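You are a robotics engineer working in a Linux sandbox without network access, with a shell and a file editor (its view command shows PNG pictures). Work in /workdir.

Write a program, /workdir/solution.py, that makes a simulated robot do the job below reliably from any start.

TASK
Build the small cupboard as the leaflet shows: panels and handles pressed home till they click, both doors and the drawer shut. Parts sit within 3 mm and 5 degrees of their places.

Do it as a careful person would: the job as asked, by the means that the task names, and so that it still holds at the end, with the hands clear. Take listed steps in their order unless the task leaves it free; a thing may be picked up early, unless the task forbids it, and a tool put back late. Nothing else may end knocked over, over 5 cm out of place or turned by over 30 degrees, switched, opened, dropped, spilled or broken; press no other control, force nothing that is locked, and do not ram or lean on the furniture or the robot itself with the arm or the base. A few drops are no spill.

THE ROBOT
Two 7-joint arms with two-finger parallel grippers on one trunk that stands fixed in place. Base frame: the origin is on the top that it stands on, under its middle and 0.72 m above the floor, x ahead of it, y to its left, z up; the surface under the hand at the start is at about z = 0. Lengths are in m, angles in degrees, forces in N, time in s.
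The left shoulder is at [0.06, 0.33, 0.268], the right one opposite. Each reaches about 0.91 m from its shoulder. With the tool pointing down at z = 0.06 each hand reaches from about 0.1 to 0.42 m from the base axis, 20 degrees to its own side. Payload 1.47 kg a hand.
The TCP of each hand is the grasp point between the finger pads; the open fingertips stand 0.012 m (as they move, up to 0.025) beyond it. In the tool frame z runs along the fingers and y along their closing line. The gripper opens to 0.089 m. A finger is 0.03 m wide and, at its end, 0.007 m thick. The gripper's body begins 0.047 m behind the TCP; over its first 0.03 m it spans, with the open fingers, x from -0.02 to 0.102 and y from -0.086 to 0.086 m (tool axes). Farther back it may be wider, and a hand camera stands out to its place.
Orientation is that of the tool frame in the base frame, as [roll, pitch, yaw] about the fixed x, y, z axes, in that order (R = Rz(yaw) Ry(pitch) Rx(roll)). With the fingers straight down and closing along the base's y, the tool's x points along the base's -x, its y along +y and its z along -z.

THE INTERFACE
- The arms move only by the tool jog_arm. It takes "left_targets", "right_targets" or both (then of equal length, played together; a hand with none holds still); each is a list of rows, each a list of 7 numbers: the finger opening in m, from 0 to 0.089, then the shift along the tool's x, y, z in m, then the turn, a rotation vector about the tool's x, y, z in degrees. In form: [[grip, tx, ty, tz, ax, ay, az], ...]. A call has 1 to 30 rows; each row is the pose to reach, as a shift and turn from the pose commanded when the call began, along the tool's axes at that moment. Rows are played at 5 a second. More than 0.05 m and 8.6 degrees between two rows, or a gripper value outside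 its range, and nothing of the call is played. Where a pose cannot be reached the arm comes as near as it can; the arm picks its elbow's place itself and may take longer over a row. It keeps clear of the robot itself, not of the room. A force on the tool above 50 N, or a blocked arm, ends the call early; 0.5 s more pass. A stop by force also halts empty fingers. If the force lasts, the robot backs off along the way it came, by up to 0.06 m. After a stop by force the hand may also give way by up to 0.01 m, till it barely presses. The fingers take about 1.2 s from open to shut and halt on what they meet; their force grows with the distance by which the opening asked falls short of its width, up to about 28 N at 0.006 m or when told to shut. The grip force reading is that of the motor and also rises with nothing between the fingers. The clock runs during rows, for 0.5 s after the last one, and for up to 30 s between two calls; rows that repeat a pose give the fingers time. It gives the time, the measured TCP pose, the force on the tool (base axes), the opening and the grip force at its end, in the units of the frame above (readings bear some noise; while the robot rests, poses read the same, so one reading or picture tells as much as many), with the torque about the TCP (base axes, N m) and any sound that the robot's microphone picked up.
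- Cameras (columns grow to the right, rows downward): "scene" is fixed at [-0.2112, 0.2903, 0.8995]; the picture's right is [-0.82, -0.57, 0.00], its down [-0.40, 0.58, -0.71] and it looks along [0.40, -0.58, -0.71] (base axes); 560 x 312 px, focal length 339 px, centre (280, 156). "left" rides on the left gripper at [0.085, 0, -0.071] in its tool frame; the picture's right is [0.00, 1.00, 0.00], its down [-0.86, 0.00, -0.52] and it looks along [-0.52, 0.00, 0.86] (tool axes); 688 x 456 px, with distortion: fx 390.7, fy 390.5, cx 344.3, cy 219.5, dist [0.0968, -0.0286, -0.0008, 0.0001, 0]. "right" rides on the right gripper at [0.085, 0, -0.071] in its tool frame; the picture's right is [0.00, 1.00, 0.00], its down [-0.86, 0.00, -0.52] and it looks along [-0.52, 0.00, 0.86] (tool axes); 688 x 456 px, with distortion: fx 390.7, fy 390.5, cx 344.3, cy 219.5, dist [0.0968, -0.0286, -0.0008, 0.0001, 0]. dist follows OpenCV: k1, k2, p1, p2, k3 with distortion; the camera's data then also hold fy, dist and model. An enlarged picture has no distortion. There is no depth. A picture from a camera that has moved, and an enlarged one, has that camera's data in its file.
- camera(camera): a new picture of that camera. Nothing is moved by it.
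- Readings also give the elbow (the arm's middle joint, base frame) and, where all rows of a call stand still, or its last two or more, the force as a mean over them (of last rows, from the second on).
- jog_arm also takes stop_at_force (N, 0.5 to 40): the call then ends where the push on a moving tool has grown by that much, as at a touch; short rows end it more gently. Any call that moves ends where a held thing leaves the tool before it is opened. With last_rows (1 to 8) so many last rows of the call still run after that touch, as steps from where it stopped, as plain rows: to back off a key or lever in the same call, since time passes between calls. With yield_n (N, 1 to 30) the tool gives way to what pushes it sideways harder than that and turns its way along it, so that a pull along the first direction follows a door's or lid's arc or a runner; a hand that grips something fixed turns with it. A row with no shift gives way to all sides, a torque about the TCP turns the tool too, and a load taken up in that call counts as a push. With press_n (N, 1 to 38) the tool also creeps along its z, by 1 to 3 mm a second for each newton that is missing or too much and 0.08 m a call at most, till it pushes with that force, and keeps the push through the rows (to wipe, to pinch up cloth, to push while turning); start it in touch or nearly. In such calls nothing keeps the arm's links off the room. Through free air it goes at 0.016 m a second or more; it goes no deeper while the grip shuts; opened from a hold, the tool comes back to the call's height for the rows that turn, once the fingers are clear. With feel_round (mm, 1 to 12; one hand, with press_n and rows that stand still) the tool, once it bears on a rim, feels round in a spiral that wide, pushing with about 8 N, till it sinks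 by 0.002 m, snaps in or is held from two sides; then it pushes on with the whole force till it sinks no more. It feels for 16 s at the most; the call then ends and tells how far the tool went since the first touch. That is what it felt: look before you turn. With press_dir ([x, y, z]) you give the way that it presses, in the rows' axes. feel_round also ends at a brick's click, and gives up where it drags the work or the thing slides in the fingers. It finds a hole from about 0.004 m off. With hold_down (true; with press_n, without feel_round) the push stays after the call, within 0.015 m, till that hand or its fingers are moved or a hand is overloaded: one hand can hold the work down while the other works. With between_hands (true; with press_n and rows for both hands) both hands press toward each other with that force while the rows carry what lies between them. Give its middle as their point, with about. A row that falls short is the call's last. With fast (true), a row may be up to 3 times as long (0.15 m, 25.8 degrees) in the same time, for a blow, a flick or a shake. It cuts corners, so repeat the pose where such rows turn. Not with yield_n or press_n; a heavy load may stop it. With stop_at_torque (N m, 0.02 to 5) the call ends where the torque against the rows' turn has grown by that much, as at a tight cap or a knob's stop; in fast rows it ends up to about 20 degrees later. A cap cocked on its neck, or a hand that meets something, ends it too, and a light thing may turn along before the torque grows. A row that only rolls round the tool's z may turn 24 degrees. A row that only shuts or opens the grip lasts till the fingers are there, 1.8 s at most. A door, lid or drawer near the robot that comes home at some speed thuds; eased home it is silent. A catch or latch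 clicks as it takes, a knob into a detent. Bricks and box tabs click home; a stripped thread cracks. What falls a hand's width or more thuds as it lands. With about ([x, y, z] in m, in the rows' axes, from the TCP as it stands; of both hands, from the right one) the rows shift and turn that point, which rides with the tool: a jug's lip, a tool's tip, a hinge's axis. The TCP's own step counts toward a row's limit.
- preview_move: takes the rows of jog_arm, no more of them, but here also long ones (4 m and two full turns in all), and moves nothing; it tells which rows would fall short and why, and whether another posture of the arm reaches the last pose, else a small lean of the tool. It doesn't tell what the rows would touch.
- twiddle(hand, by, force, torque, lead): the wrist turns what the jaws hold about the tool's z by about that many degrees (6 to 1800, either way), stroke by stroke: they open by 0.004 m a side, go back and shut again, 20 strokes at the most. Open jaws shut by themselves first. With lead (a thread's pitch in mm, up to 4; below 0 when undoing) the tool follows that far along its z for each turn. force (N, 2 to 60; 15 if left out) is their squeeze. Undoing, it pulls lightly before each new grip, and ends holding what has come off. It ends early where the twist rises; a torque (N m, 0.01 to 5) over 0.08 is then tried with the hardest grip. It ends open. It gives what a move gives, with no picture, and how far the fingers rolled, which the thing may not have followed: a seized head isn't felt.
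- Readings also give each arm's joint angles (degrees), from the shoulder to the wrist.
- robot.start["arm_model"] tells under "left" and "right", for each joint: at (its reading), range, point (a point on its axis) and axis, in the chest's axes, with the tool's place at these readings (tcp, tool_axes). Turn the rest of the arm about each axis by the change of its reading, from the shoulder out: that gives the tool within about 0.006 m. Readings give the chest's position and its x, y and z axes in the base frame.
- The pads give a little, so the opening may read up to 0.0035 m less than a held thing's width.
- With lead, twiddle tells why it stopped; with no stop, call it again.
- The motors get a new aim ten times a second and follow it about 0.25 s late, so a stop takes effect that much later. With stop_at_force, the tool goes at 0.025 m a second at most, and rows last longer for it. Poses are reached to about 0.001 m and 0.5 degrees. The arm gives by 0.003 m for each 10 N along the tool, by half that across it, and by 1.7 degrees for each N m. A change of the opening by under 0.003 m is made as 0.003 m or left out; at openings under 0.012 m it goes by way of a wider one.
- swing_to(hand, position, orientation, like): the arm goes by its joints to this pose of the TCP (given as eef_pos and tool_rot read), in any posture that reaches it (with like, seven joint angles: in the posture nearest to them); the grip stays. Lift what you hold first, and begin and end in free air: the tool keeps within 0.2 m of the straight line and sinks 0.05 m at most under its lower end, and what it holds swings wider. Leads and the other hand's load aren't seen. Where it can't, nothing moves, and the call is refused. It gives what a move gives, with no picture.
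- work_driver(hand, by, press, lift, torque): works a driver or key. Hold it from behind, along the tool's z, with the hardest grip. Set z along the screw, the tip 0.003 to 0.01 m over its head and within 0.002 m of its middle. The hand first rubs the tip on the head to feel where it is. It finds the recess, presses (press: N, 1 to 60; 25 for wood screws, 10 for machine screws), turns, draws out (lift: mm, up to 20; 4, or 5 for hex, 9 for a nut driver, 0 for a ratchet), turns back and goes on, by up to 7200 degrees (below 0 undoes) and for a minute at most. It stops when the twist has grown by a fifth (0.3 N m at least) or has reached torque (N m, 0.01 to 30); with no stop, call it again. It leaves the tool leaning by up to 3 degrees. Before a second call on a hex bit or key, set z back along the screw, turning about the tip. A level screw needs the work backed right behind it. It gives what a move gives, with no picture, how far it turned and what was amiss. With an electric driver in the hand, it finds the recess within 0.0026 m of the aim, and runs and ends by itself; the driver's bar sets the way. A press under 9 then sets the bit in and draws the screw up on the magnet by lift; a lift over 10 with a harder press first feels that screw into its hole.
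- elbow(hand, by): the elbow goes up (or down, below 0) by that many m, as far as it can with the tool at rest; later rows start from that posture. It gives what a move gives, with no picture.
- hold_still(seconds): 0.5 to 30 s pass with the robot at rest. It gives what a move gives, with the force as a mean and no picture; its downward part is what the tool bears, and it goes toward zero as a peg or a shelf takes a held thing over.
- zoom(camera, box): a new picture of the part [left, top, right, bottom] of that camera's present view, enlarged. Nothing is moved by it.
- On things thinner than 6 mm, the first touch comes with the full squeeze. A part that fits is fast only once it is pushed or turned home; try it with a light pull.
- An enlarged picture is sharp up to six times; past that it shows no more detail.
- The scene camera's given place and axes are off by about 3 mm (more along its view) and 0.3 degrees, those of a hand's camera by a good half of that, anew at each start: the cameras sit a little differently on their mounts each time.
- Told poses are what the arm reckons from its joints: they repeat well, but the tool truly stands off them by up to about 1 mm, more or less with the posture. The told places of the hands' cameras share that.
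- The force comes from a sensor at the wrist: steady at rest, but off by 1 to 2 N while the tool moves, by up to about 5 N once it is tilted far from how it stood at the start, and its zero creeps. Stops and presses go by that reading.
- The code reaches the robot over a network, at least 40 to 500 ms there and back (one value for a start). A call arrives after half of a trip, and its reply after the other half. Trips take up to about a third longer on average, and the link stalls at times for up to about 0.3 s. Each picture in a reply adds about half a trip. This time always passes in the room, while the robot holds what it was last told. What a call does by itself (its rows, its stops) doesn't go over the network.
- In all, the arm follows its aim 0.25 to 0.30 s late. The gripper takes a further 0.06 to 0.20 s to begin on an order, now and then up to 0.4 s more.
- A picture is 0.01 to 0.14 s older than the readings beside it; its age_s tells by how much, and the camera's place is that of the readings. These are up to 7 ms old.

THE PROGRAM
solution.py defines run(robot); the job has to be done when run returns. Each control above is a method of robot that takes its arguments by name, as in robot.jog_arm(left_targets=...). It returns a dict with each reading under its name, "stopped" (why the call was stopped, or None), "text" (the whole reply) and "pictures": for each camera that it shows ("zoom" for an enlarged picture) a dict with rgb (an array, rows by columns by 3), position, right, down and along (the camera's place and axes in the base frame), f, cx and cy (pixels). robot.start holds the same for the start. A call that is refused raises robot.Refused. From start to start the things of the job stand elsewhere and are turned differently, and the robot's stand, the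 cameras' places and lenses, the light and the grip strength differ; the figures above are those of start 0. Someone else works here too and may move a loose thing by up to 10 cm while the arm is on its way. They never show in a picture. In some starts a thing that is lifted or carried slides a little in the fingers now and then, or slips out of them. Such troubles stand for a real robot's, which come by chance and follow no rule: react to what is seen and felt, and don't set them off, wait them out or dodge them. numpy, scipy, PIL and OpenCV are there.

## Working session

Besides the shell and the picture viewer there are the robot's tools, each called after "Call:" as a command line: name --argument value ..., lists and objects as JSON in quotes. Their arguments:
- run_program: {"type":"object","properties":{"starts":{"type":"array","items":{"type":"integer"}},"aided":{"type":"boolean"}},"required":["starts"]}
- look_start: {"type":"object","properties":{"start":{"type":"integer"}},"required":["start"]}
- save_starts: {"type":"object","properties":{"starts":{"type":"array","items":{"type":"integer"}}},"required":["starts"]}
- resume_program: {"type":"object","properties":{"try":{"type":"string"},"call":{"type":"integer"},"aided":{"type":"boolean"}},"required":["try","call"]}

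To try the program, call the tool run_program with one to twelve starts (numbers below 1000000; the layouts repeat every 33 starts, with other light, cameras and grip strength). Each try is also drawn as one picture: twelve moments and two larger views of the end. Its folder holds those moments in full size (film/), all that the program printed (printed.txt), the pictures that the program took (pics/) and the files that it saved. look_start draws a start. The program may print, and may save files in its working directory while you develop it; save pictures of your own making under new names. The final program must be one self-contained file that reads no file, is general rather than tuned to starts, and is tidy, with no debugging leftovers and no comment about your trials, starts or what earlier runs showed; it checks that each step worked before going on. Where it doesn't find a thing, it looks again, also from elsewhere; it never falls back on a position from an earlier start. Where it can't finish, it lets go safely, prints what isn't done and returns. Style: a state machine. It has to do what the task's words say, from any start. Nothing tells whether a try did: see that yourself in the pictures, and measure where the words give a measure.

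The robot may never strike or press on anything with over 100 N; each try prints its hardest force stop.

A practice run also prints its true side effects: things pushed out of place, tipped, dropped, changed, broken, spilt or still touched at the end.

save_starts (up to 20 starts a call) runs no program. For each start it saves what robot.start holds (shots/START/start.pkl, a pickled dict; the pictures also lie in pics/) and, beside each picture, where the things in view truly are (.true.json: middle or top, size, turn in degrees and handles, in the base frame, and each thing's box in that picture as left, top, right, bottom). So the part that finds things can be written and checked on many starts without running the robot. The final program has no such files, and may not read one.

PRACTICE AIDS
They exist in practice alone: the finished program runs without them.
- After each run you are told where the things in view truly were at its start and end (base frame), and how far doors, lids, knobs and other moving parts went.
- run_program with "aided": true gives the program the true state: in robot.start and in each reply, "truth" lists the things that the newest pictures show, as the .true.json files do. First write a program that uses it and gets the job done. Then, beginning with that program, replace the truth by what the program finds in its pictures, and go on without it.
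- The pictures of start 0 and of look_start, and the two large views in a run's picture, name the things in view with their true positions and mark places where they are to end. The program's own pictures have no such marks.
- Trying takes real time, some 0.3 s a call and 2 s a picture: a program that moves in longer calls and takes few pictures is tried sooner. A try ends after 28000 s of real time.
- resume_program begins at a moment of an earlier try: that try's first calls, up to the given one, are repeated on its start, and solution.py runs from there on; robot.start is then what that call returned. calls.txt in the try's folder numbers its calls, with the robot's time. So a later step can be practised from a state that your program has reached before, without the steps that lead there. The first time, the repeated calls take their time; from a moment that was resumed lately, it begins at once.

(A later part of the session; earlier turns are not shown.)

```bash
cd /workdir && cat src/08_plan.py src/09_build.py
```

```text
# ---------------------------------------------------------------- the leaflet's steps, and which hand takes what

@dataclass(eq=False)
class Step:
    """A part's seat in the cupboard, the way to it (shifts in the cupboard's axes), the hardest push
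    that it may need, and the points of the part on which fingertips can press it home."""
    kind: Kind
    seat: np.ndarray
    way: tuple
    push: float = 0.0
    spots: tuple = ()


def steps_of_leaflet():
    def panels(back, side, z, top):
        spots = [(0, 0, top + 8)]
        return [Step(back, mm(0, 52, z), (mm(z=35), mm(z=14)), 32, spots)] + [
            Step(side, mm(82 * s, 0, z) @ turn("z", 90), (mm(0, -7, top + 30), mm(0, -7, 14), mm(z=14)), 32, spots)
            for s in BOTH]

    return [*panels(TALL_BACK, TALL_SIDE, 22, 100),
            *[Step(kind, mm(43 * s, -53, 22), (mm(3 * s, -7, 130), mm(3 * s, -7, 14), mm(z=14)))
              for kind, s in zip((LEFT_DOOR, RIGHT_DOOR), BOTH)],
            *[Step(CLIP, mm(25.75 * s, -53, 102.4), (mm(z=50), mm(z=26)), 32, [(0, 0, 18)]) for s in BOTH],
            Step(SHELF, mm(z=122), (mm(z=35), mm(z=14)), 42, [(0, 30, 30), (-75, 0, 22), (75, 0, 22)]),
            *panels(LOW_BACK, LOW_SIDE, 144, 55),
            Step(TOP, mm(z=199), (mm(z=35), mm(z=14)), 42, [(0, 45, 14), (-72, 0, 14), (72, 0, 14)]),
            Step(HANDLE, mm(z=223), (mm(z=35), mm(z=14)), 25, [(0, 0, 40), (-30, 0, 40), (30, 0, 40)]),
            Step(DRAWER, mm(0, -95, 144), (mm(0, -88, 25), mm(0, -80, 1.5)))]


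@dataclass
class Move:
    """One carry: of what, by which arm and grasp, from which posture to which, and to where."""
    thing: Thing
    arm: Arm
    grasp: Grasp
    taking: np.ndarray
    putting: np.ndarray
    goal: np.ndarray
    cost: float
    final: bool = False


LOW = (mm(z=8),)


class Planner(Sight):
    """Chooses arms and grasps, and places to set a part down where it has to be taken anew."""

    def holds(self, thing, pose, way=(mm(z=60),)):
        """The arms and grasps that can take or leave a thing at a pose, each with its cost and posture."""
        result = {}
        for arm in self.arms:
            obstacles = self.obstacles(arm, [thing], planning=True)
            if clearance(moved(thing.kind.shape.solids, way[0] @ pose), obstacles) < 5 * MM:
                continue
            for index, grasp in enumerate(thing.kind.grasps):
                tool, hand = pose @ grasp.tool, hand_solids(grasp.opening)
                poses = [tool, tool @ mm(z=-25), tool @ mm(z=-50), *[T @ tool for T in way[::-1]]]
                solids = moved(hand, poses)
                if lowest(solids) > 0.5 * MM and clearance(solids, obstacles) > 0.5 * MM:
                    loaded = np.vstack([hand, moved(thing.kind.shape.solids, inverse(grasp.tool))])
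                    chain = self.follow(arm, [tool, *poses[2:]], loaded, obstacles)
                    if chain:
                        result[arm, index] = (grasp.cost + max(map(strain, chain)), chain[0])
        return result

    def layovers(self, thing):
        """Poses in which a part can be left for a while: in a free pocket, or on bare table."""
        taken = [other.pocket for other in self.standing([thing]) if other.pocket is not None]
        poses = [self.insert.pose @ pocket @ twin for kind, pocket in POCKETS for twin in (np.eye(4), *HALF_TURN)
                 if kind is thing.kind and not any(pocket is other for other in taken)]
        if thing.kind is HANDLE and self.cupboard.kind.shape.bounds[1, 2] > 0.2:
            poses += [self.cupboard.pose @ turn("z", yaw) @ mm(0, 74 if yaw % 180 else 44, 213) @ twin
                      for yaw in (0, 90, 180, 270) for twin in HANDLE.twins]
        grid, bare = self.bare
        radius = np.linalg.norm(np.ptp(thing.kind.shape.bounds, axis=0)) / 2
        spots = grid[cv2.distanceTransform(np.pad(bare[1:-1, 1:-1], 1), cv2.DIST_L2, 5) * CELL > radius]
        spots = spots[distances(spots, np.vstack([t.solids for t in self.standing([thing])])).min(1) > radius + 0.01]
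        reaches = [np.linalg.norm(spots[:, :2] - arm.shoulder[:2], axis=1) for arm in self.arms]
        for index in {np.argmin(cost) for cost in (*[abs(r - 0.38) for r in reaches], np.maximum(*reaches)) if len(cost)}:
            for rest, yaw in product(thing.kind.rests(), range(0, 360, 45)):
                poses.append(flat(*spots[index, :2], yaw) @ frame(-apply(rest, thing.kind.shape.middle) * [1, 1, 0]) @ rest)
        return poses

    def pocket_at(self, kind, pose):
        """The pocket in which a part stands at this pose, or None."""
        return next((pocket for own, pocket in POCKETS
                     if own is kind and gap(self.insert.pose @ pocket, pose)[0] < 0.01), None)

    def seats(self, thing, step):
        """The ways of holding a part at its seat, for each of the turns that leave it the same."""
        axes = frame(rotation=self.cupboard.pose[:3, :3])
        way = [axes @ T @ inverse(axes) for T in step.way]
        poses = [self.cupboard.pose @ step.seat @ twin for twin in thing.kind.twins]
        return [(pose, self.holds(thing, pose, way)) for pose in poses]

    def cheapest(self, thing, holds, targets):
        """The easiest carry from a set of holds to one of the (pose, holds) targets, or None."""
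        moves = [Move(thing, arm, thing.kind.grasps[index], joints, there[arm, index][1], pose,
                      cost + there[arm, index][0] + 0.2 * (arm is not self.cupboard.seen_by))
                 for pose, there in targets for (arm, index), (cost, joints) in holds.items() if (arm, index) in there]
        return min(moves, key=lambda move: move.cost, default=None)

    def plan(self, thing, step):
        """The next carry that brings a part towards its seat."""
        here, targets, stations = self.holds(thing, thing.pose), self.seats(thing, step), []
        if move := self.make_way(thing, step, least(targets)):
            return move
        for hops in range(4):
            if move := self.cheapest(thing, here, targets):
                return replace(move, final=hops == 0)
            stations = stations or [(pose, self.holds(thing, pose)) for pose in self.layovers(thing)]
            targets = [(pose, {key: (cost + move.cost, joints) for key, (cost, joints) in holds.items()})
                       for pose, holds in stations if (move := self.cheapest(thing, holds, targets))]
        raise Trouble(f"no hand can bring the {thing.kind.name} to its seat")

    def cramped(self):
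        """How much too near the cupboard stands to a shoulder, which would sweep over it."""
        footprint = moved(PLAIN_BOARD.shape.solids, self.cupboard.pose)
        return max(0, 0.165 - distances(np.array([around(arm, 0, 0) for arm in self.arms]), footprint).min())

    def make_way(self, thing, step, effort):
        """The smallest move of the cupboard after which the work on it is easy, or at least possible; or None."""
        cupboard, start = self.cupboard, self.cupboard.pose
        if effort < np.inf and (effort + 30 * self.cramped() < 1.5 or step.kind in (RIGHT_DOOR, CLIP, SHELF)):
            return None
        here, obstacles = self.holds(cupboard, start, LOW), self.obstacles(self.left, [cupboard], planning=True)
        shifts, best, tries = np.arange(-4, 5) * 0.025, (np.inf if effort == np.inf else 1.0, None), 60
        changes = sorted(product(shifts, shifts, (0, -20, 20, -45, 45, -90, 90)),
                         key=lambda change: np.hypot(*change[:2]) / 0.04 + abs(change[2]) / 30)
        for x, y, yaw in changes[1:] if here else ():
            cupboard.pose = goal = shift(x, y) @ start @ turn("z", yaw)
            way = [mm(z=10) @ T for T in line(start, goal, 0.01)]
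            if 30 * self.cramped() + 0.2 < best[0] and clearance(moved(cupboard.kind.shape.solids, way), obstacles) > 5 * MM:
                bother, tries = least(self.seats(thing, step)) + 30 * self.cramped(), tries - 1
                if bother < best[0] and (move := self.cheapest(cupboard, here, [(goal, self.holds(cupboard, goal, LOW))])):
                    best = bother, move
                if best[0] < 1 or (tries < 0 and best[0] < np.inf):
                    break
        cupboard.pose = start
        return best[1]


def least(targets):
    """The lowest cost among (pose, holds) pairs."""
    return min((cost for _, holds in targets for cost, _ in holds.values()), default=np.inf)


def assembly(members):
    """The cupboard as far as it is built. It can be lifted by the parts that are snapped into it."""
    holds = [replace(grasp, tool=seat @ grasp.tool) for kind, seat in members
             if kind not in (LEFT_DOOR, RIGHT_DOOR, CLIP, DRAWER) for grasp in kind.grasps if grasp.tool[2, 2] < -0.8]
    return Kind("cupboard", joined(members), holds)


# ---------------------------------------------------------------- handling the parts

ENTERED = 6.5 * MM
AROUND = ((0, 0), (0, 1.3), (0, -1.3), (1.5, 0), (-1.5, 0))


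class Hands(Planner):
    """Takes, puts down and presses."""

    def take(self, move):
        """Looks at the thing from above its grasp, grips it and lifts it clear."""
        thing, arm, grasp = move.thing, move.arm, move.grasp
        arm.grip(grasp.opening)
        for _ in range(2):
            expected = thing.pose
            self.approach(arm, thing, grasp, move.taking)
            if not self.observe(thing, arm):
                self.find(thing)
                raise Trouble(f"the {thing.kind.name} was not where it had been")
            if gap(expected, thing.pose)[0] < 6 * MM:
                break
        tool = thing.pose @ grasp.tool
        above = thing.corners[:, 2].max() + 8 * MM - lowest(moved(arm.hand(), tool))
        near = tool @ shift(z=-np.clip(above / max(-tool[2, 2], 0.5), 0.015, 0.05))
        arm.settle(near)
        if arm.feel(frame((arm.aim - near)[:3, 3]) @ tool, 4, 4 * MM) and gap(arm.pose, tool)[0] > 2.5 * MM:
            arm.slide(near)
            raise Trouble(f"something is in the way of the fingers at the {thing.kind.name}")
        arm.grip(0)
        if abs(arm.width - grasp.width) > 3 * MM:
            arm.grip(grasp.opening)
            arm.slide(near)
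            raise Trouble(f"the fingers missed the {thing.kind.name}")
        off = inverse(arm.pose) @ tool
        seat = shift(off[0, 3], 0, off[2, 3]) @ turn("y", np.degrees(rotation_vector(off)[1])) @ inverse(grasp.tool)
        arm.load = Load(thing, grasp, seat, thing.pose)
        if thing is self.cupboard:
            arm.slide(LOW[0] @ arm.aim, 2 * MM)
        else:
            way = thing.pose[:3, 2] if thing.pocket is not None else UP
            arm.slide(frame(way * 0.035) @ arm.aim, 8 * MM)
        thing.pocket = None

    def approach(self, arm, thing, grasp, joints):
        """Goes to where the camera sees the thing well: backed off from the grasp, and beside a thin thing."""
        tool, hand = thing.pose @ grasp.tool, arm.hand()
        size = np.ptp(apply(inverse(tool), thing.corners)[:, :2], axis=0)
        obstacles = self.obstacles(arm, planning=True)
        aside = np.sign(self.insert.pose[:3, 1] @ tool[:3, 1]) * 0.06 * (size[1] < 0.025 < size[0] / 2)
        for back, side in product((0.085 + 0.7 * size.min(), 0.085, 0.05), (-aside, aside, 0)):
            pose = tool @ shift(0, side, -back)
            chain = self.follow(arm, [tool, tool @ shift(z=-back / 2), pose], hand, obstacles, joints)
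            if chain and clearance(moved(hand, pose), obstacles) > (5 * MM if side else 0):
                return self.travel(arm, pose, chain[-1])
        raise Trouble(f"the {arm.side} arm cannot get at the {thing.kind.name}")

    def look_across(self, arm):
        """Has the other camera measure how far the load has slid between the fingers."""
        load, other = arm.load, self.other(arm)
        shape, pose = load.thing.kind.shape, arm.pose @ load.seat
        middle, obstacles, hand = apply(pose, shape.middle), self.obstacles(other), hand_solids(WIDE)
        body, offers = np.vstack([arm.links(arm.joints), MAST]), []
        for azimuth, tilt, distance in product(range(0, 360, 15), (70, 55), (0.27, 0.36, 0.48)):
            vantage = looking(middle, distance, azimuth, tilt)
            eye = (vantage @ CAMERA)[:3, 3]
            facing = abs(unit(eye - middle) @ arm.pose[:3, 1])
            if (facing > 0.45 and distances(np.linspace(middle, eye, 12)[1:], body).min() > 0.04
                    and clearance(moved(hand, vantage), obstacles) > 0.03
                    and (chain := self.follow(other, [vantage], hand, obstacles))):
                offers.append((strain(chain[0]) + distance - 4 * facing, vantage, chain[0]))
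        other.grip(WIDE)
        for _, vantage, joints in sorted(offers, key=lambda offer: offer[0])[:6]:
            with suppress(Trouble):
                self.travel(other, vantage, joints, alone=False)
                break
        else:
            raise Trouble(f"the {load.thing.kind.name} cannot be looked at from the side")
        corners = apply(pose, shape.corners)
        view = self.view(other, corners + 0.02 * unit(corners - middle))
        self.park(other)
        others = self.blockers(load.thing) + [(Shape(*finger_pieces(arm.width)), arm.pose)]
        slides = [mm(x, 0, z) @ turn("y", angle) for angle, x, z in product((0, -7, 7, -15, 15), (0, -7, 7), (0, 6, 12))]
        found, share = refit(shape, pose, [view], others, (1, 0.05, 1, 0, 1, 0), slides, arm.pose @ mm(z=12))
        if share < 0.55:
            raise Trouble(f"the {load.thing.kind.name} is not to be made out in the fingers")
        seat = inverse(arm.pose) @ found
        seat = shift(y=(load.seat - seat)[1, 3]) @ seat
        if np.abs(apply(seat, shape.corners) - apply(load.seat, shape.corners)).max() > 2.5 * MM:
            load.seat = seat

    def lower(self, arm, goal, shifts=AROUND[:1]):
        """Lets the load sink to the goal, shifted this way and that till it gets there. Gives what the
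        force read before the touch, or None."""
        for x, y in shifts:
            arm.settle(arm.holding(mm(z=14) @ goal @ mm(x, y)))
            rest, arm.heard = arm.force, []
            for force in (3.5, 6, 8):
                touched = arm.feel(shift(z=-arm.height(goal) - 5 * MM) @ arm.aim, force)
                if not touched or not 2.5 * MM < arm.height(goal) < ENTERED:
                    break
            if touched and arm.height(goal) < ENTERED:
                return rest
        arm.slide(mm(z=14 - arm.height(goal) / MM) @ arm.aim)
        return None

    def let_go(self, arm):
        """Opens the fingers and backs off."""
        load, arm.load = arm.load, None
        load.thing.pose, load.thing.seen_by = arm.pose @ load.seat, None
        arm.grip(load.grasp.opening)
        arm.slide(arm.aim @ mm(z=-50), 10 * MM)

    def put_down(self, arm, goal, joints):
        """Sets the load down on the table, in a pocket or on the cupboard."""
        thing = arm.load.thing
        pocket = self.pocket_at(thing.kind, goal)
        if thing is self.cupboard:
            arm.slide(arm.holding(LOW[0] @ goal), 8 * MM)
        else:
            self.travel(arm, arm.holding(mm(z=50) @ goal), joints)
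            arm.feel(arm.holding(mm(z=16) @ goal), 5, 5 * MM)
        if pocket is None:
            arm.feel(arm.holding(mm(z=-4) @ goal), 2.5)
        elif self.lower(arm, goal, AROUND[:3]) is None:
            arm.slide(arm.holding(mm(z=130) @ goal))
            self.look_across(arm)
            arm.feel(arm.holding(mm(z=16) @ goal), 5, 5 * MM)
            if self.lower(arm, goal, AROUND) is None:
                raise Trouble(f"the {thing.kind.name} does not go into its pocket")
        self.let_go(arm)
        thing.pose, thing.pocket = shift(*(thing.pose - goal)[:2, 3]) @ goal, pocket

    def press(self, arm, way, most, rest):
        """Pushes ever harder till it clicks, keeps the push straight, and eases it again. `rest` is what
        the force read before the touch."""
        start = arm.pose
        for force in np.linspace(most / 5, most, 5):
            if "snap" in arm.heard or gap(arm.pose, start)[0] > 12 * MM:
                break
            missing = -way * force - (arm.force - rest)
            arm.slide(frame(-arm.give((missing + way * (missing @ way)) / 2)) @ arm.aim, MM)
        arm.slide(frame(arm.give(arm.force - rest)) @ arm.aim)
        return "snap" in arm.heard

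    def poke(self, tools, way, most, run=8 * MM):
        """Presses with shut fingers from the best of these poses, and tells whether it clicked."""
        hand, offers = hand_solids(0), []
        for arm, tool in product(self.arms, tools):
            obstacles, poses = self.obstacles(arm, planning=True), [frame(-way * d) @ tool for d in (0.012, 0.004, -run)]
            if clearance(moved(hand, poses[:2]), obstacles) > MM and (chain := self.follow(arm, poses, hand, obstacles)):
                effort = strain(chain[0]) + np.abs(chain[0] - arm.joints).max() / 200 + (arm is not self.cupboard.seen_by)
                offers.append((effort, arm, poses, chain[0]))
        if not offers:
            raise Trouble("no hand can get there to press")
        _, arm, (start, _, end), joints = min(offers, key=lambda offer: offer[0])
        arm.grip(0)
        self.travel(arm, start, joints)
        arm.settle(start)
        rest, arm.heard = arm.force, []
        clicked = (arm.feel(end, 4) and self.press(arm, way, most, rest)) or "snap" in arm.heard
        arm.slide(frame(-way * 0.012) @ arm.aim)
        return clicked


def fingertip(point, yaws, leans=(0,)):
    """Poses in which the shut fingers point down at a frame's origin."""
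    return [point @ turn("z", yaw) @ DOWN @ turn("x", lean) @ shift(z=-fingertips(0)) for yaw in yaws for lean in leans]


# ---------------------------------------------------------------- the state machine

class Builder(Hands):
    """Each state is a method that does its part of the work and gives the next state."""

    def __init__(self, robot):
        super().__init__(robot)
        self.steps = steps_of_leaflet()
        self.members = [(PLINTH, np.eye(4))]
        self.move = self.twin = None
        self.clicked = False
        self.troubles = self.misses = 0

    def run(self):
        state = self.look_around
        while state:
            try:
                state = state()
            except Trouble as trouble:
                print(f"Trouble: {trouble}.")
                self.troubles += 1
                state = self.recover if self.troubles < 4 else None

    @property
    def step(self):
        return self.steps[0]

    def seat(self, offset=np.eye(4)):
        """Where the part is to go, moved by `offset` in the cupboard's axes."""
        return self.cupboard.pose @ offset @ self.step.seat @ self.twin

    def look_around(self):
        for attempt in range(3):
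            if not (missing := self.survey(attempt)):
                return self.choose
        print("Not found:", ", ".join(missing))
        return None

    def choose(self):
        if not self.steps:
            return self.finish
        things = [thing for thing in self.things if thing.kind is self.step.kind]
        seat = (self.cupboard.pose @ self.step.seat)[:3, 3]
        thing = min(things, key=lambda t: (not t.lost, t.pocket is not None, np.linalg.norm(t.middle - seat)))
        for lost in (self.cupboard, thing):
            if lost.lost:
                self.find(lost)
        self.move = self.plan(thing, self.step)
        return self.measure

    def measure(self):
        """Has the hand that is to carry the part measure where it comes from and where it goes."""
        move = self.move
        for arm in (self.other(move.arm), move.arm):
            self.calibrate(arm)
        racked = move.thing.pocket is not None or self.pocket_at(move.thing.kind, move.goal) is not None
        for base, needed in ((self.insert, racked), (self.cupboard, move.final)):
            arm = move.arm if self.vantages(base, [move.arm]) else self.other(move.arm)
            if needed and base.seen_by is not arm:
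                self.inspect(base, arm)
                return self.choose
        return self.fetch

    def fetch(self):
        move = self.move
        turned = inverse(self.cupboard.pose @ self.step.seat) @ move.goal
        self.twin, self.misses = min(move.thing.kind.twins, key=lambda twin: gap(twin, turned)[1]), 0
        self.take(move)
        return self.bring if move.final else self.lay_over

    def lay_over(self):
        self.put_down(self.move.arm, self.move.goal, self.move.putting)
        return self.choose

    def bring(self):
        arm = self.move.arm
        self.travel(arm, arm.holding(self.seat(self.step.way[0])), self.move.putting)
        for offset in self.step.way[1:]:
            if arm.feel(arm.holding(self.seat(offset)), 5, 5 * MM):
                return self.realign
        return {CLIP: self.fit_clip, DRAWER: self.slide_drawer}.get(self.step.kind, self.insert_part)

    def realign(self):
        """After a miss: backs the part out and measures it anew against the cupboard."""
        arm = self.move.arm
        self.misses += 1
        back = self.seat(self.step.way[0])[:3, 3] - (arm.pose @ arm.load.seat)[:3, 3]
        for share in ([1, 1, 0], [0, 0, 1]):
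            arm.slide(frame(back * share) @ arm.aim, 0.015)
        if self.misses > 3 or self.step.kind not in RACKED:
            raise Trouble(f"the {self.step.kind.name} does not go into its seat")
        self.look_across(arm)
        self.inspect(self.cupboard, arm)
        return self.bring

    def insert_part(self):
        arm, step = self.move.arm, self.step
        rest = self.lower(arm, self.seat(), AROUND[:1] if step.kind in RACKED and not self.misses else AROUND)
        if rest is None:
            return self.realign
        self.clicked = step.push and self.press(arm, -UP, step.push, rest)
        if not self.clicked and arm.height(self.seat()) > 3 * MM:
            return self.realign
        self.let_go(arm)
        return self.press_home

    def fit_clip(self):
        """The clip goes in tipped, till its low end meets the notch's end, and is then brought level."""
        arm, step = self.move.arm, self.step
        side = np.sign(step.seat[0, 3])
        pivot = step.seat @ mm(18 * side, 0, 13)

        def tipped(x, z, angle):
            return arm.holding(self.seat(mm(x * side, 0, z) @ pivot @ turn("y", angle * side) @ inverse(pivot)))

        arm.settle(tipped(-2, 22, 8))
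        rest, arm.heard = arm.force, []
        if arm.feel(tipped(-2, 2.5, 8), 3):
            return self.realign
        arm.jog([tipped(*row) for row in ((-1, 2.5, 8), (0.3, 2.5, 8), (1.5, 2.5, 8), (1.5, 2.5, 6), (1.5, 2.5, 4),
                                          (1, 2.5, 2), (0.5, 2.5, 0), (0, 2.5, 0), (0, 2.5, 0))], stop_at_force=8)
        arm.feel(tipped(0, -2, 0), 4)
        if arm.height(self.seat()) > 3.5 * MM:
            return self.realign
        self.clicked = self.press(arm, -UP, step.push, rest)
        self.let_go(arm)
        return self.press_home

    def slide_drawer(self):
        arm = self.move.arm
        arm.settle(arm.holding(self.seat(self.step.way[-1])))
        if arm.feel(arm.holding(self.seat(mm(z=1))), 6, 5 * MM):
            return self.realign
        self.let_go(arm)
        pull = self.cupboard.pose @ self.step.seat @ mm(0, -19.5 - 15.5, 18)
        self.poke([tool for lean in (20, 45) for tool in fingertip(pull @ mm(0, 8, 6) @ turn("x", lean), (0, 90, 180, 270))],
                  self.cupboard.pose[:3, 1], 12, 42 * MM)
        self.step.seat = mm(0, -57.5, 144)
        self.clicked = True
        return self.check

    def press_home(self):
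        step = self.step
        self.move.thing.pose = self.cupboard.pose @ step.seat
        for spot in step.spots:
            if not self.clicked:
                self.clicked = self.poke(fingertip(self.move.thing.pose @ mm(*spot), (0, 90, 180, 270)), -UP, step.push)
        return self.check

    def check(self):
        self.things.remove(self.move.thing)
        self.members.append((self.step.kind, self.step.seat))
        self.cupboard.kind = assembly(self.members)
        print(f"The {self.step.kind.name} is in.", self.clicked)
        self.steps.pop(0)
        self.troubles = 0
        self.inspect(self.cupboard, self.move.arm)
        return self.choose

    def recover(self):
        for arm in self.arms:
            if arm.load:
                arm.slide(mm(z=30) @ arm.aim)
                self.put_down(arm, arm.load.origin, self.move.taking)
        return self.choose

    def finish(self):
        for arm in self.arms:
            self.park(arm)


def run(robot):
    Builder(robot).run()
```

```bash
cd /workdir && cat dev/hooks.py dev/mk.sh dev/dv.py dev/dry.py dev/dryall.sh dev/bench.py dev/t25.py dev/f.py dev/lg.py dev/st.py dev/sub.py
```

```text
# ======== dev hooks
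import pickle, time, sys, traceback
np.set_printoptions(precision=1,suppress=True,linewidth=200)
LOG=[]; CLOCK=[0]; TRUTH=[None]; VERB=[1]
def show(T): return '%.1f %.1f %.1f y%.1f t%.1f'%(*(T[:3,3]*1000),yaw_of(T),tilt_of(T))
def d6(T): return '%s %s'%(T[:3,3]*1000,np.degrees(rotation_vector(T)))
class Spy:
    def __init__(s,r): s.r=r; s.start=r.start; s.Refused=r.Refused; s.n=0
    def __getattr__(s,name):
        def f(**k):
            try: x=getattr(s.r,name)(**k)
            except s.r.Refused as e: print('   REFUSED',name,str(e)[:200]); raise
            s.n+=1; CLOCK[0]=x.get('clock',CLOCK[0]); CLOCK[1:]=[s.n]
            if x.get('truth'): TRUTH[0]=x['truth']
            return x
        return f
_call=Arm._call
def call(s,control,**k):
    n=len(s.heard)
    try: _call(s,control,**k)
    finally:
        st=[f.name for f in traceback.extract_stack()]; who=[n for n in st if n in('press','lower','fit_clip','slide_drawer','poke','put_down')]
        new=len(s.heard)>n
        if who and ('press' in who or who[-1] in('fit_clip','slide_drawer') or 'feel' in st) or s.stopped or new:
            print('   #%d %s %s z%.1f F%s w%.1f %s %s'%(CLOCK[1],s.side[0],who[-1] if who else st[-4],s.pose[2,3]*1000,s.force,s.width*1000,(s.stopped or '').replace('stopped in row','row').replace(' (%s hand)'%s.side,'').split('changed by as')[0].replace('the force on the tool ','F')[:70],s.heard[n:] or ''))
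Arm._call=call
_view=World.view
def view(s,arm,points=None):
    v=_view(s,arm,points); v.n=len(LOG); who=[f.name for f in traceback.extract_stack()][-3:-1]
    LOG.append(dict(n=v.n,call=CLOCK[1],who=who,side=arm.side,pose=arm.pose,width=arm.width,png=cv2.imencode('.png',v.rgb)[1],told=v.told,f=v.focal,centre=v.centre,blind=cv2.imencode('.png',np.uint8(v.blind))[1],lens=(arm.lens.mount.copy(),arm.lens.balance),truth=TRUTH[0],
        load=arm.load and (arm.load.thing.kind.name,arm.load.seat),things=[(t.kind.name,t.pose) for t in s.standing()],members=[(k.name,T) for k,T in s.members],fits=[]))
    return v
World.view=view
_fit=fit
def fit(shape,pose,views,*a,**k):
    T,q=_fit(shape,pose,views,*a,**k); who=traceback.extract_stack()[-2].name
    if who=='calibrate': print('  v%d %s %s q%.2f'%(views[-1].n,who,d6(inverse(pose)@T),q),views[0].lens.mount*1000)
    return T,q
_refit=refit
def refit(shape,pose,views,*a,**k):
    T,q=_refit(shape,pose,views,*a,**k); who=traceback.extract_stack()[-2].name
    LOG[views[-1].n]['fits'].append((T,q,pose))
    if who!='observe': print('  v%d %s %s q%.2f'%(views[-1].n,who,d6(inverse(pose)@T),q))
    return T,q
_observe=Sight.observe
def observe(s,thing,arm):
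    old=thing.pose; r=_observe(s,thing,arm); T,q,_=max(LOG[-1]['fits'],key=lambda f:f[1])
    key={'cupboard':'plinth','plinth':'plinth','left door':'pink','right door':'pink','tall side':'tall side','door handle':'door handle'}.get(thing.kind.name,thing.kind.name)
    c=apply(T,[0,0,0] if thing is s.cupboard else thing.kind.shape.middle); tt=min([t for t in TRUTH[0] or [] if key in t['name']],key=lambda t:np.linalg.norm(c-t['centre']),default=None)
    err='' if tt is None else 'err %s %.1f'%((T[:3,:3].T@(c-tt['centre']))[:2]*1000,(yaw_of(T)-tt['yaw']+45)%90-45)
    print('  v%d %s observe %s %s q%.2f %s %s'%(len(LOG)-1,arm.side[0],thing.kind.name,d6(inverse(old)@T),q,err,'' if r else 'NOT SEEN')); return r
Sight.observe=observe
_cand=Sight.candidates
def candidates(s,kinds,views,*a,**k):
    r=_cand(s,kinds,views,*a,**k); print('  v%d cand'%views[-1].n,' | '.join('%.2f %s %.0f,%.0f,%.0f'%(m,t.kind.name[:6],*t.pose[:2,3]*1000,yaw_of(t.pose))+('t%.0f'%tilt_of(t.pose) if tilt_of(t.pose)>1 else '') for m,t in r[:5])); return r
Sight.candidates=candidates
_plan=Planner.plan
def plan(s,thing,step):
    m=_plan(s,thing,step); print('#%d t%.0f PLAN %s %s g%d cost %.1f final %s q %s -> %s'%(CLOCK[1],CLOCK[0],m.thing.kind.name,m.arm.side,[g is m.grasp for g in m.thing.kind.grasps].index(True),m.cost,m.final,np.int32(m.taking),np.int32(m.putting))); return m
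Planner.plan=plan
_height=Arm.height
_feel=Arm.feel
def feel(s,*a,**k):
    r=_feel(s,*a,**k); f=sys._getframe(1)
    if f.f_code.co_name=='lower': print('      h%.1f'%(s.height(f.f_locals['goal'])*1000),(f.f_locals['x'],f.f_locals['y']))
    return r
Arm.feel=feel
_run=run
def run(robot):
    t=time.time(); c=time.process_time(); real=sys.stdout; sys.stdout=open('out.txt','w',buffering=1)
    try: _run(Spy(robot))
    except Exception: traceback.print_exc(file=sys.stdout)
    finally:
        pickle.dump(LOG,open('log.pkl','wb')); print('END calls',CLOCK[1],'clock %.0f real %.0f cpu %.0f views %d'%(CLOCK[0],time.time()-t,time.process_time()-c,len(LOG)))
        sys.stdout=real; L=open('out.txt').read().splitlines(); print('in',sum(' is in.' in l for l in L),'troubles',sum('Trouble' in l for l in L),L[-2][:90],L[-1][4:])
# ---- checkpoints for resume_program
import io, os
def _ids():
    g={'K'+k.name:k for k in globals().values() if isinstance(k,Kind)}
    g.update({'P%d'%i:p for i,(k,p) in enumerate(POCKETS)}); return g
def save_state(b):
    ids={id(v):k for k,v in _ids().items()}
    class P(pickle.Pickler):
        def persistent_id(s,o):
            if isinstance(o,Spy): return 'robot'
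            if isinstance(o,Kind) and o.name=='cupboard': return 'Kplinth'
            if isinstance(o,Step): return 'step'
            return ids.get(id(o))
        def reducer_override(s,o):
            if type(o).__name__ in('Thing','Arm','Lens','Load','Grasp','Move'): return dict,(),None,None,iter([('_cls',type(o).__name__),*o.__dict__.items()])
            return NotImplemented
    d={k:v for k,v in b.__dict__.items() if k not in('move','parked','look_around')}; d['_n']=len(b.steps); d['_parked']=[b.parked[a] for a in b.arms]
    P(open('state_%d.pkl'%CLOCK[1],'wb')).dump(d)
def load_state(b,robot,path):
    ids=_ids(); ids['robot']=robot; ids['step']=None
    class U(pickle.Unpickler):
        def persistent_load(s,k): return ids[k]
    memo={}
    def conv(o):
        if id(o) in memo: return memo[id(o)]
        if isinstance(o,dict) and '_cls' in o:
            r=memo[id(o)]=object.__new__(globals()[o['_cls']]); r.__dict__.update({k:conv(v) for k,v in o.items() if k!='_cls'}); return r
        if isinstance(o,(list,tuple)): return type(o)(conv(x) for x in o)
        return o
    raw=U(open(path,'rb')).load(); d={k:conv(v) for k,v in raw.items()}
    n=d.pop('_n'); parked=d.pop('_parked'); d['steps']=b.steps[len(b.steps)-n:]; fresh=b.arms; parked=[b.parked[a] for a in fresh]; b.__dict__.update(d); b.parked=dict(zip(b.arms,parked))
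    for a,f in zip(b.arms,fresh): a.__dict__={**f.__dict__,**a.__dict__}
    if len(b.members)>1: b.cupboard.kind=assembly(b.members)
_choose=Builder.choose
def choose(s):
    if not any(a.load for a in s.arms): save_state(s)
    return _choose(s)
Builder.choose=choose
RESUME=None
_init=Builder.__init__
def init(s,robot):
    if not RESUME: return _init(s,robot)
    now=robot.start; robot.start=pickle.load(open('/workdir/shots/0/start.pkl','rb')); _init(s,robot); robot.start=now
    load_state(s,robot,RESUME); robot.n=int(RESUME.split('_')[-1][:-4]); CLOCK[1:]=[robot.n]; s.look_around=lambda: s.choose
Builder.__init__=init
_check=Builder.check
def check(s):
    name=s.step.kind.name; seat=s.step.seat; r=_check(s); T=TRUTH[0] or []
    p=[t for t in T if 'plinth' in t['name']]
    if p:
        P=flat(*p[0]['centre'][:2],p[0]['yaw']); print('   truth: cup',(s.cupboard.pose-P)[:2,3]*1000,'%.1f'%wrap(yaw_of(s.cupboard.pose)-yaw_of(P)),'|',' | '.join('%s %s y%d t%d'%(t['name'].replace('small ','').replace('cupboard ','')[:9],apply(inverse(P),t['centre'])*1000,wrap(t['yaw']-p[0]['yaw']),t['tilt']) for t in T if np.linalg.norm(np.subtract(t['centre'],p[0]['centre'])[:2])<.11 and (name.replace('left ','').replace('right ','') in t['name'] or 'pink' in t['name'] and abs(wrap(t['yaw']-p[0]['yaw']))>1)))
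    return r
Builder.check=check
#!/bin/bash
# mk.sh : dev build ; mk.sh final : clean build ; mk.sh RUNPREFIX CALL : dev build that resumes from runs/RUN*/state_CALL.pkl
cd /workdir
if [ "$1" = final ]; then cat src/0*.py > solution.py; else cat src/0*.py dev/hooks.py > solution.py
if [ -n "$2" ]; then echo "RESUME='$(ls /workdir/runs/$1*/state_$2.pkl)'" >> solution.py; tail -1 solution.py; fi; fi
python -m py_compile solution.py && rm -rf __pycache__ && wc -l solution.py
import sys,pickle,glob,json,time; sys.path.insert(0,'/workdir/dev')
for f in sorted(glob.glob('/workdir/src/[0-9]*.py')): exec(open(f).read())
from mont import mont
np.set_printoptions(precision=2,suppress=True,linewidth=170)
class FakeRobot:
    class Refused(Exception): pass
    def __init__(s,start): s.start=pickle.load(open(f'/workdir/shots/{start}/start.pkl','rb'))
NONE=np.zeros((0,17))
def draw(view,shape,pose,others=NONE,im=None,colour=(0,0,255)):
    im=view.rgb[:,:,::-1].copy() if im is None else im
    i,pl,o=outline(shape,pose,view.pose[:3,3],others)
    for p in view.project(apply(pose,pl)):
        if np.all(np.abs(p)<5000): cv2.circle(im,tuple(int(x) for x in p*16),20,colour,-1,cv2.LINE_AA,4)
    return im
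def sheet(ims,cols,scale=1.0,out='/workdir/dev/m.png',labels=None):
    h=max(i.shape[0] for i in ims);w=max(i.shape[1] for i in ims)
    ims=[cv2.resize(cv2.copyMakeBorder(i,0,h-i.shape[0],0,w-i.shape[1],0),None,fx=scale,fy=scale,interpolation=cv2.INTER_AREA) for i in ims]
    for i,l in zip(ims,labels or []): cv2.putText(i,str(l),(3,14),0,0.45,(0,0,255),1)
    ims+=[ims[0]*0]*(-len(ims)%cols)
    cv2.imwrite(out,np.vstack([np.hstack(ims[k:k+cols]) for k in range(0,len(ims),cols)]))
def tpose(t,z=0): return flat(t['centre'][0],t['centre'][1],t['yaw'],z)
def show(T): return '%.2f %.2f %.2f yaw %.2f tilt %.2f'%(*(T[:3,3]*1000),yaw_of(T),tilt_of(T))
def shapefit(build,par,pose,views,iters=(2,1,0.7,0.5),others=NONE,prior=0.03):
    keys=list(par);x=np.r_[np.zeros(3),[par[k] for k in keys]];x0=x.copy()
    P=lambda x: flat(pose[0,3]+x[0]*MM,pose[1,3]+x[1]*MM,x[2])@shift(-pose[0,3],-pose[1,3])@pose
    for reach in iters:
        sh=build(**dict(zip(keys,x[3:])));T=P(x)
        D=[]
        for k in range(len(keys)):
            for eps in (1e-3,-1e-3):
                y=x[3:].copy();y[k]+=eps;s2=build(**dict(zip(keys,y)))
                if len(s2.point)==len(sh.point): break
            D.append(((s2.point-sh.point)/eps,(s2.radius-sh.radius)/eps))
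        E=[]
        for v in views:
            idx,pl,out=outline(sh,T,v.pose[:3,3],others)
            e=find_edges(v,sh,T,reach*MM,others)
            j=np.array([np.argmin(np.linalg.norm(pl-p,axis=1)) for p in e[0]],int)
            E.append((e,np.array([d[0][idx[j]]+d[1][idx[j]][:,None]*out[j] for d in D])))
        xb=x.copy()
        def mis(x): return np.concatenate([np.sum((v.project(apply(P(x),e[0]+np.tensordot(x[3:]-xb[3:],d,1)))-e[1])*e[2],1) for v,(e,d) in zip(views,E)])/MM
        x=least_squares(lambda x:np.r_[mis(x),prior*(x-x0)],x,loss='cauchy',f_scale=0.3*reach).x
    m=mis(x);print({k:round(float(a),2) for k,a in zip(keys,x[3:])},'| pose',show(P(x)),'| mad %.2f in %.2f'%(np.median(np.abs(m)),np.mean(np.abs(m)<0.5)))
    return build(**dict(zip(keys,x[3:]))),P(x)
# kinematic dry run of the whole Builder; perception stubbed by truth
exec(open('/workdir/dev/t13.py').read().split("if __name__")[0])
import traceback
class Sim(FakeRobot):
    def __init__(s,start):
        super().__init__(start); s.t=0; s.n=0; s.notes=[]; s.grasp=None; s.vias=0
    def bind(s,b): s.b=b; s.q={a.side:a.joints.copy() for a in b.arms}; s.cmd={a.side:a.pose.copy() for a in b.arms}; s.w={a.side:a.width for a in b.arms}; s.arm={a.side:a for a in b.arms}
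    def reply(s,side,pose):
        s.n+=1
        return {f'{side}_eef_pos':pose[:3,3],f'{side}_tool_rot':Rotation.from_matrix(pose[:3,:3]).as_euler('xyz',degrees=True),f'{side}_joint angles':s.q[side],f'{side}_width':s.w[side],f'{side}_ft_force':np.zeros(3)}
    def ik(s,a,q,T):
        for _ in range(25):
            F=a.frames(q); e=np.r_[(T-F[7])[:3,3],.3*rotation_vector(T@inverse(F[7]))]
            if np.abs(e).max()<2e-4: break
            ax=np.array([f[:3,2-k%2] for k,f in enumerate(F[:7])])*a.signs[:,None]
            J=np.c_[np.cross(ax,F[7][:3,3]-np.array([f[:3,3] for f in F[:7]])),.3*ax].T
            d=J.T@np.linalg.solve(J@J.T+1e-4*np.eye(6),e)
            J=J*~(((q<=a.limits[0]-5)&(d<0))|((q>=a.limits[1]+5)&(d>0))); d=J.T@np.linalg.solve(J@J.T+1e-4*np.eye(6),e)
            q=np.clip(q+np.clip(np.degrees(d),-10,10),a.limits[0]-5,a.limits[1]+5)
        return q,np.abs(e).max()
    def note(s,x):
        x+=' in '+'>'.join(f.name for f in traceback.extract_stack() if f.filename=='<string>' and f.name not in('note','_call','jog','jog_arm','run','<module>','one'))+' '+s.b.step.kind.name if s.b.steps else ''
        if x not in s.notes: s.notes.append(x)
    def jog_arm(s,left_targets=None,right_targets=None,**k):
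        side='left' if left_targets else 'right'; rows=left_targets or right_targets; a=s.arm[side]; base=s.cmd[side]; prev=base; Q=[]
        for r in rows:
            T=base@twist(np.r_[r[1:4],np.radians(r[4:7])]); d,an=gap(prev,T); assert d<=.05 and an<=8.6,(d,an); prev=T
            s.q[side],e=s.ik(a,s.q[side],T); Q.append(s.q[side]); s.t+=max(.2,d/.025 if 'stop_at_force' in k else 0)
            if e>.002: s.note('SHORT')
        if not a.fits(np.array(Q),a.hand(),s.b.obstacles(a,[s.b.move.thing] if s.b.move else []),0): s.note('LINKS')
        s.cmd[side]=T; s.t+=.9; s.w[side]=max(rows[-1][0],s.grasp.width if s.grasp and s.b.move.arm is a else 0)
        return s.reply(side,T)
    def swing_to(s,hand,position,orientation,like):
        s.t+=1.2+np.abs(s.q[hand]-like).max()/70; s.q[hand]=np.array(like); s.cmd[hand]=frame(position,Rotation.from_euler('xyz',orientation,degrees=True).as_matrix()); return s.reply(hand,s.cmd[hand])
class Dry(Builder):
    def view(s,*a,**k): s.robot.t+=1; s.views+=1
    def observe(s,thing,arm): s.view(); s.note(thing,thing.pose,arm); return True
    def calibrate(s,arm):
        if not arm.lens.calibrated:
            v,t=max([(s.vantages(t,[arm]),t) for t in s.standing() if t is s.cupboard or t.kind in BOARDS],key=lambda o:(min(len(o[0]),3),o[1] is s.cupboard))
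            if len(v)<3: s.robot.note('CAL%d'%len(v))
            for x in sorted(v,key=lambda v:v[2][6]): s.look(*x)
            arm.lens.calibrated=True
    def recover(s): s.robot.notes.append('  at '+' > '.join(f.name for f in traceback.extract_tb(s.tb))); return super().recover()
    def look_around(s):
        s.overview(); W=s.W; s.things,s.insert,s.cupboard,s.fixed,s.floor,s.bare=W.things,W.insert,W.cupboard,W.fixed,W.floor,W.bare
        for t in s.things:
            if t.kind in BOARDS: s.look(*s.vantages(t)[0])
        return s.choose
    def choose(s):
        while s.steps and not s.count(s.step.kind): st=s.steps.pop(0); s.members.append((st.kind,st.seat)); s.cupboard.kind=assembly(s.members); s.out+='? '
        return super().choose()
    def take(s,m):
        s.robot.grasp=m.grasp; super().take(m); s.out+=m.arm.side[0].upper()+('%.0f'%(m.grasp.cost*10) if m.grasp.cost else '')+('cup(%.0f,%.0f)'%(gap(m.goal,m.thing.pose)[0]*1000,gap(m.goal,m.thing.pose)[1]) if m.thing is s.cupboard else '')+(' ' if m.final else '>')
    def let_go(s,arm): s.robot.grasp=None; super().let_go(arm)
    def lower(s,arm,goal,shifts=None): arm.settle(arm.holding(mm(z=14)@goal)); arm.feel(arm.holding(goal)); return np.zeros(3)
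    def press(s,*a): s.robot.t+=5; return True
    def route(s,*a):
        t=time.time(); r=super().route(*a); s.robot.vias+=len(r)-2; s.slow=max(s.slow,time.time()-t); return r
def one(n,verbose=False,jitter=0):
    global print
    W=world_of(n%33)
    if W is None: print(n,'incomplete'); return
    if n>=33:
        rng=np.random.default_rng(n)
        for t in W.things:
            if t.pocket is None and t.kind not in(INSERT,LEAFLET):
                for k in range(20):
                    old=t.pose; c=frame(t.middle*[1,1,0]); t.pose=shift(*rng.uniform(-.05,.05,2))@c@turn('z',rng.uniform(-30,30))@inverse(c)@old
                    if clearance(t.solids,np.vstack([o.solids for o in W.things if o is not t]))>.015 and min(np.linalg.norm((t.middle-a.shoulder)[:2]) for a in W.arms)>(.19 if t.kind in BOARDS else .115) and t.middle[0]>.1: break
                    t.pose=old
    r=Sim(n%33); b=Dry(r); b.W=W; b.robot=r; r.bind(b); b.out=''; b.views=0; b.slow=0; t0=time.time()
    import builtins; msgs=[]; print=lambda *a,**k:(msgs.append(' '.join(map(str,a))),setattr(b,'tb',sys.exc_info()[2]))
    try: b.run()
    except Exception: msgs.append('Trouble '+traceback.format_exc()[-600:])
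    print=builtins.print
    print('%2d %s| left %d calls %d t%.0f views %d vias %d slow %.1f cpu %.0f'%(n,b.out,len(b.steps),r.n,r.t,b.views,r.vias,b.slow,time.time()-t0),*['\n      '+m for m in dict.fromkeys(r.notes+[m for m in msgs if 'Trouble' in m])],flush=True)
    return b
if __name__=='__main__':
    for n in map(int,sys.argv[1:]): one(n)
#!/bin/bash
export OMP_NUM_THREADS=1 OPENBLAS_NUM_THREADS=1; cd /workdir
(python -W ignore dev/dry.py $(seq $1 2 $2) > /tmp/a.txt & python -W ignore dev/dry.py $(seq $(($1+1)) 2 $2) > /tmp/b.txt; wait); cat /tmp/a.txt /tmp/b.txt | sed 's/calls.*slow [0-9.]*//' | cut -c1-150 > /tmp/c.txt
exec(open('/workdir/dev/lg.py').read().split("if __name__")[0])
rng=np.random.default_rng(1); RES={}
def solids_of_entry(e,skip=()):
    return np.vstack([NONE]+[moved((joined(cup(e)[1]) if n=='cupboard' else KINDS[n].shape).solids,T) for k,(n,T) in enumerate(e['things']) if k not in skip and n!='board']+([moved(KINDS[e['load'][0]].shape.solids,e['pose']@e['load'][1])] if e['load'] else []))
only=os.environ.get('K') if (os:=__import__('os')) else None
for run in sys.argv[1:]:
    L=load(run)
    for e in L:
        if e['who'][-1]!='observe' or not e['fits'] or not e['truth']: continue
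        T,q,P=max(e['fits'],key=lambda f:f[1]); k=min(range(len(e['things'])),key=lambda k:gap(e['things'][k][1],P)[0]); name=e['things'][k][0]
        if only and only not in name: continue
        v=V(e); skip=[k]
        if e['load'] and e['load'][0] in('top','shelf'): continue
        fr=ON_TABLE; axes=None; size=(7,3)
        sh=joined(cup(e)[1]) if name=='cupboard' else KINDS[name].shape
        I=next(T for n,T in e['things'] if n=='insert')
        pock=lambda n,T: next((p for kk,p in POCKETS if kk.name==n and gap(I@p,T)[0]<.012),None)
        if name=='insert':
            skip+=[j for j,(n,T) in enumerate(e['things']) if pock(n,T) is not None]
            sh=joined([(INSERT,np.eye(4))]+[(KINDS[e['things'][j][0]],pock(*e['things'][j])) for j in skip[1:]],6)
        g=P@flat(*rng.uniform(-1,1,2)*size[0]*MM,rng.uniform(-1,1)*size[1])
        if pock(name,P) is not None: fr=(.2,.15,0,.5,0,.15); g=P@flat(*rng.uniform(-1,1,2)*2.5*MM,rng.uniform(-1,1)*.5); axes=g
        oth=solids_of_entry(e,skip); t=time.time()
        m,R=locate(sh,g,[v],oth,fr,axes); t=time.time()-t
        key={'cupboard':'plinth','left door':'pink','right door':'pink'}.get(name,name)
        c=apply(R,[0,0,0] if name in('cupboard','plinth') else sh.middle); tt=min([t for t in e['truth'] if key in t['name']],key=lambda t:np.linalg.norm(c-t['centre']),default=None)
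        if tt is None: continue
        err=(R[:3,:3].T@((c-tt['centre'])*[1,1,0]))*1000; err=np.r_[err[0],np.hypot(*err[1:])*np.sign(err[1]+err[2]),(yaw_of(R)-tt['yaw']+45)%90-45]
        RES.setdefault(name,[]).append((*err,m,t))
        if np.abs(err[:2]).max()>2.2 or m<.7 or only: print(run,e['n'],name,'err',err,'m %.2f agree %.2f old q %.2f'%(m,agreement(sh,R,[v],oth),q))
for n,r in RES.items():
    r=np.array(r); print('%-16s n%3d mean %s sd %s merit %.2f min %.2f t %.1f'%(n,len(r),r[:,:3].mean(0),r[:,:3].std(0),r[:,3].mean(),r[:,3].min(),r[:,4].mean()))
exec(open('/workdir/dev/bench.py').read().split("for run in")[0])
ims=[]
def case(run,ns,name,near,r=.25,upright=False):
    L=load(run); e=L[ns[0]]; vs=[V(L[n]) for n in ns]
    k=[k for k,(n,T) in enumerate(e['things']) if n==name]; k=sorted(k,key=lambda k:np.linalg.norm(e['things'][k][1][:2,3]-near))[:1]
    sh=joined(cup(e)[1]) if name=='cupboard' else KINDS[name].shape; oth=solids_of_entry(e,k); t=time.time()
    m,T=seek(sh,np.r_[near,0],r,vs,oth,upright); print(run,name,'%.2f'%m,apply(T,sh.middle)*1000,show(T),'%.1fs'%(time.time()-t))
    ims.append(draw(vs[0],sh,T,oth))
case('026_start101',(34,35,36),'right door',(.42,.22))
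case('026_start101',(38,39,40,41,42),'right door',(.3,.4),.7)
case('026_start112',(48,49),'carrying handle',(.25,-.4))
L=load('026_start112'); print([(e['n'],e['who'][-1]) for e in L[61:]])
case('026_start112',(63,64),'cupboard',(.244,.103),upright=True)
case('026_start112',(63,64,65,66),'drawer',(.244,.103))
case('026_start112',(48,49),'drawer',(.4,-.3))
case('026_start101',(34,35,36),'carrying handle',(.42,.0))
case('026_start101',(38,39,40,41,42),'door handle',(.25,-.3))
case('026_start101',(38,39,40,41,42),'shelf',(.25,-.1))
sheet(ims,3,.75)
# f.py RUN cols scale idx.. : pictures with the best recorded fit drawn
exec(open('/workdir/dev/lg.py').read().split("if __name__")[0])
L=load(sys.argv[1]); ims=[]; idx=[int(a) for a in sys.argv[4:]]
for i in idx:
    e=L[abs(i)]; v=V(e); im=v.rgb[:,:,::-1].copy()
    if e['fits'] and i>0:
        T,q,P=max(e['fits'],key=lambda f:f[1])
        if 'look_across' in e['who']: name=[x for x in L[:i+2] if x['load']][-1]['load'][0]
        else: name=min(e['things'],key=lambda t:gap(t[1],P)[0])[0]
        sh=joined(cup(e)[1]) if name=='cupboard' else KINDS[name].shape
        draw(v,sh,T,im=im)
    ims.append(im)
sheet(ims,int(sys.argv[2]),float(sys.argv[3]),labels=['%d %s'%(i,L[abs(i)]['who'][-1]) for i in idx])
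exec(open('/workdir/dev/dv.py').read())
KINDS={k.name:k for k in list(globals().values()) if isinstance(k,Kind)}
def d6(T): return '%s %s'%(T[:3,3]*1000,np.degrees(rotation_vector(T)))
def load(run):
    d=sorted(glob.glob(f'/workdir/runs/{run}*'))[0]; L=pickle.load(open(d+'/log.pkl','rb'))
    return L
def V(e):
    P=e['told']; p=dict(rgb=cv2.imdecode(e['png'],1),position=P[:3,3],right=P[:3,0],down=P[:3,1],along=P[:3,2],f=e['f'],cx=e['centre'][0]+.5,cy=e['centre'][1]+.5)
    v=View(p,Lens(e['lens'][0].copy(),e['lens'][1]),moved(finger_solids(e['width']),e['pose']),NONE); v.blind|=cv2.imdecode(e['blind'],0)>0
    return v
def cup(e):
    return next(T for n,T in e['things'] if n in('cupboard','plinth')), [(KINDS[n],T) for n,T in e['members']]
def pic(e,over=True):
    v=V(e); im=v.rgb[:,:,::-1].copy()
    if over:
        for n,T in e['things']:
            sh=joined(cup(e)[1]) if n=='cupboard' else KINDS[n].shape
            if n not in('leaflet','insert'): draw(v,sh,T,im=im,colour=(255,128,0))
        if e['load']: draw(v,joined([(KINDS[n],T) for n,T in e['members']]) if e['load'][0]=='cupboard' else KINDS[e['load'][0]].shape,e['pose']@e['load'][1],im=im)
    return im
if __name__=='__main__' and len(sys.argv)>2:
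    L=load(sys.argv[1]); idx=[int(a) for a in sys.argv[4:]]
    sheet([pic(L[abs(i)],i>=0) for i in idx],int(sys.argv[2]),float(sys.argv[3]),labels=['%d %s'%(i,L[abs(i)]['who'][-1]) for i in idx])
exec(open('/workdir/dev/lg.py').read().split("if __name__")[0])
_h=open('/workdir/dev/hooks.py').read()
exec('class Spy: pass\n'+_h[_h.index('import io, os'):_h.index('_choose=')])
def state(run,call):
    r=FakeRobot(0); b=Builder(r); load_state(b,r,glob.glob(f'/workdir/runs/{run}*/state_{call}.pkl')[0]); return b
def sub(f,a,b,c=1):
    f='/workdir/'+f; s=open(f).read(); assert s.count(a)>=1,(f,a); assert c!=1 or s.count(a)==1,('several',f,a); open(f,'w').write(s.replace(a,b))
```

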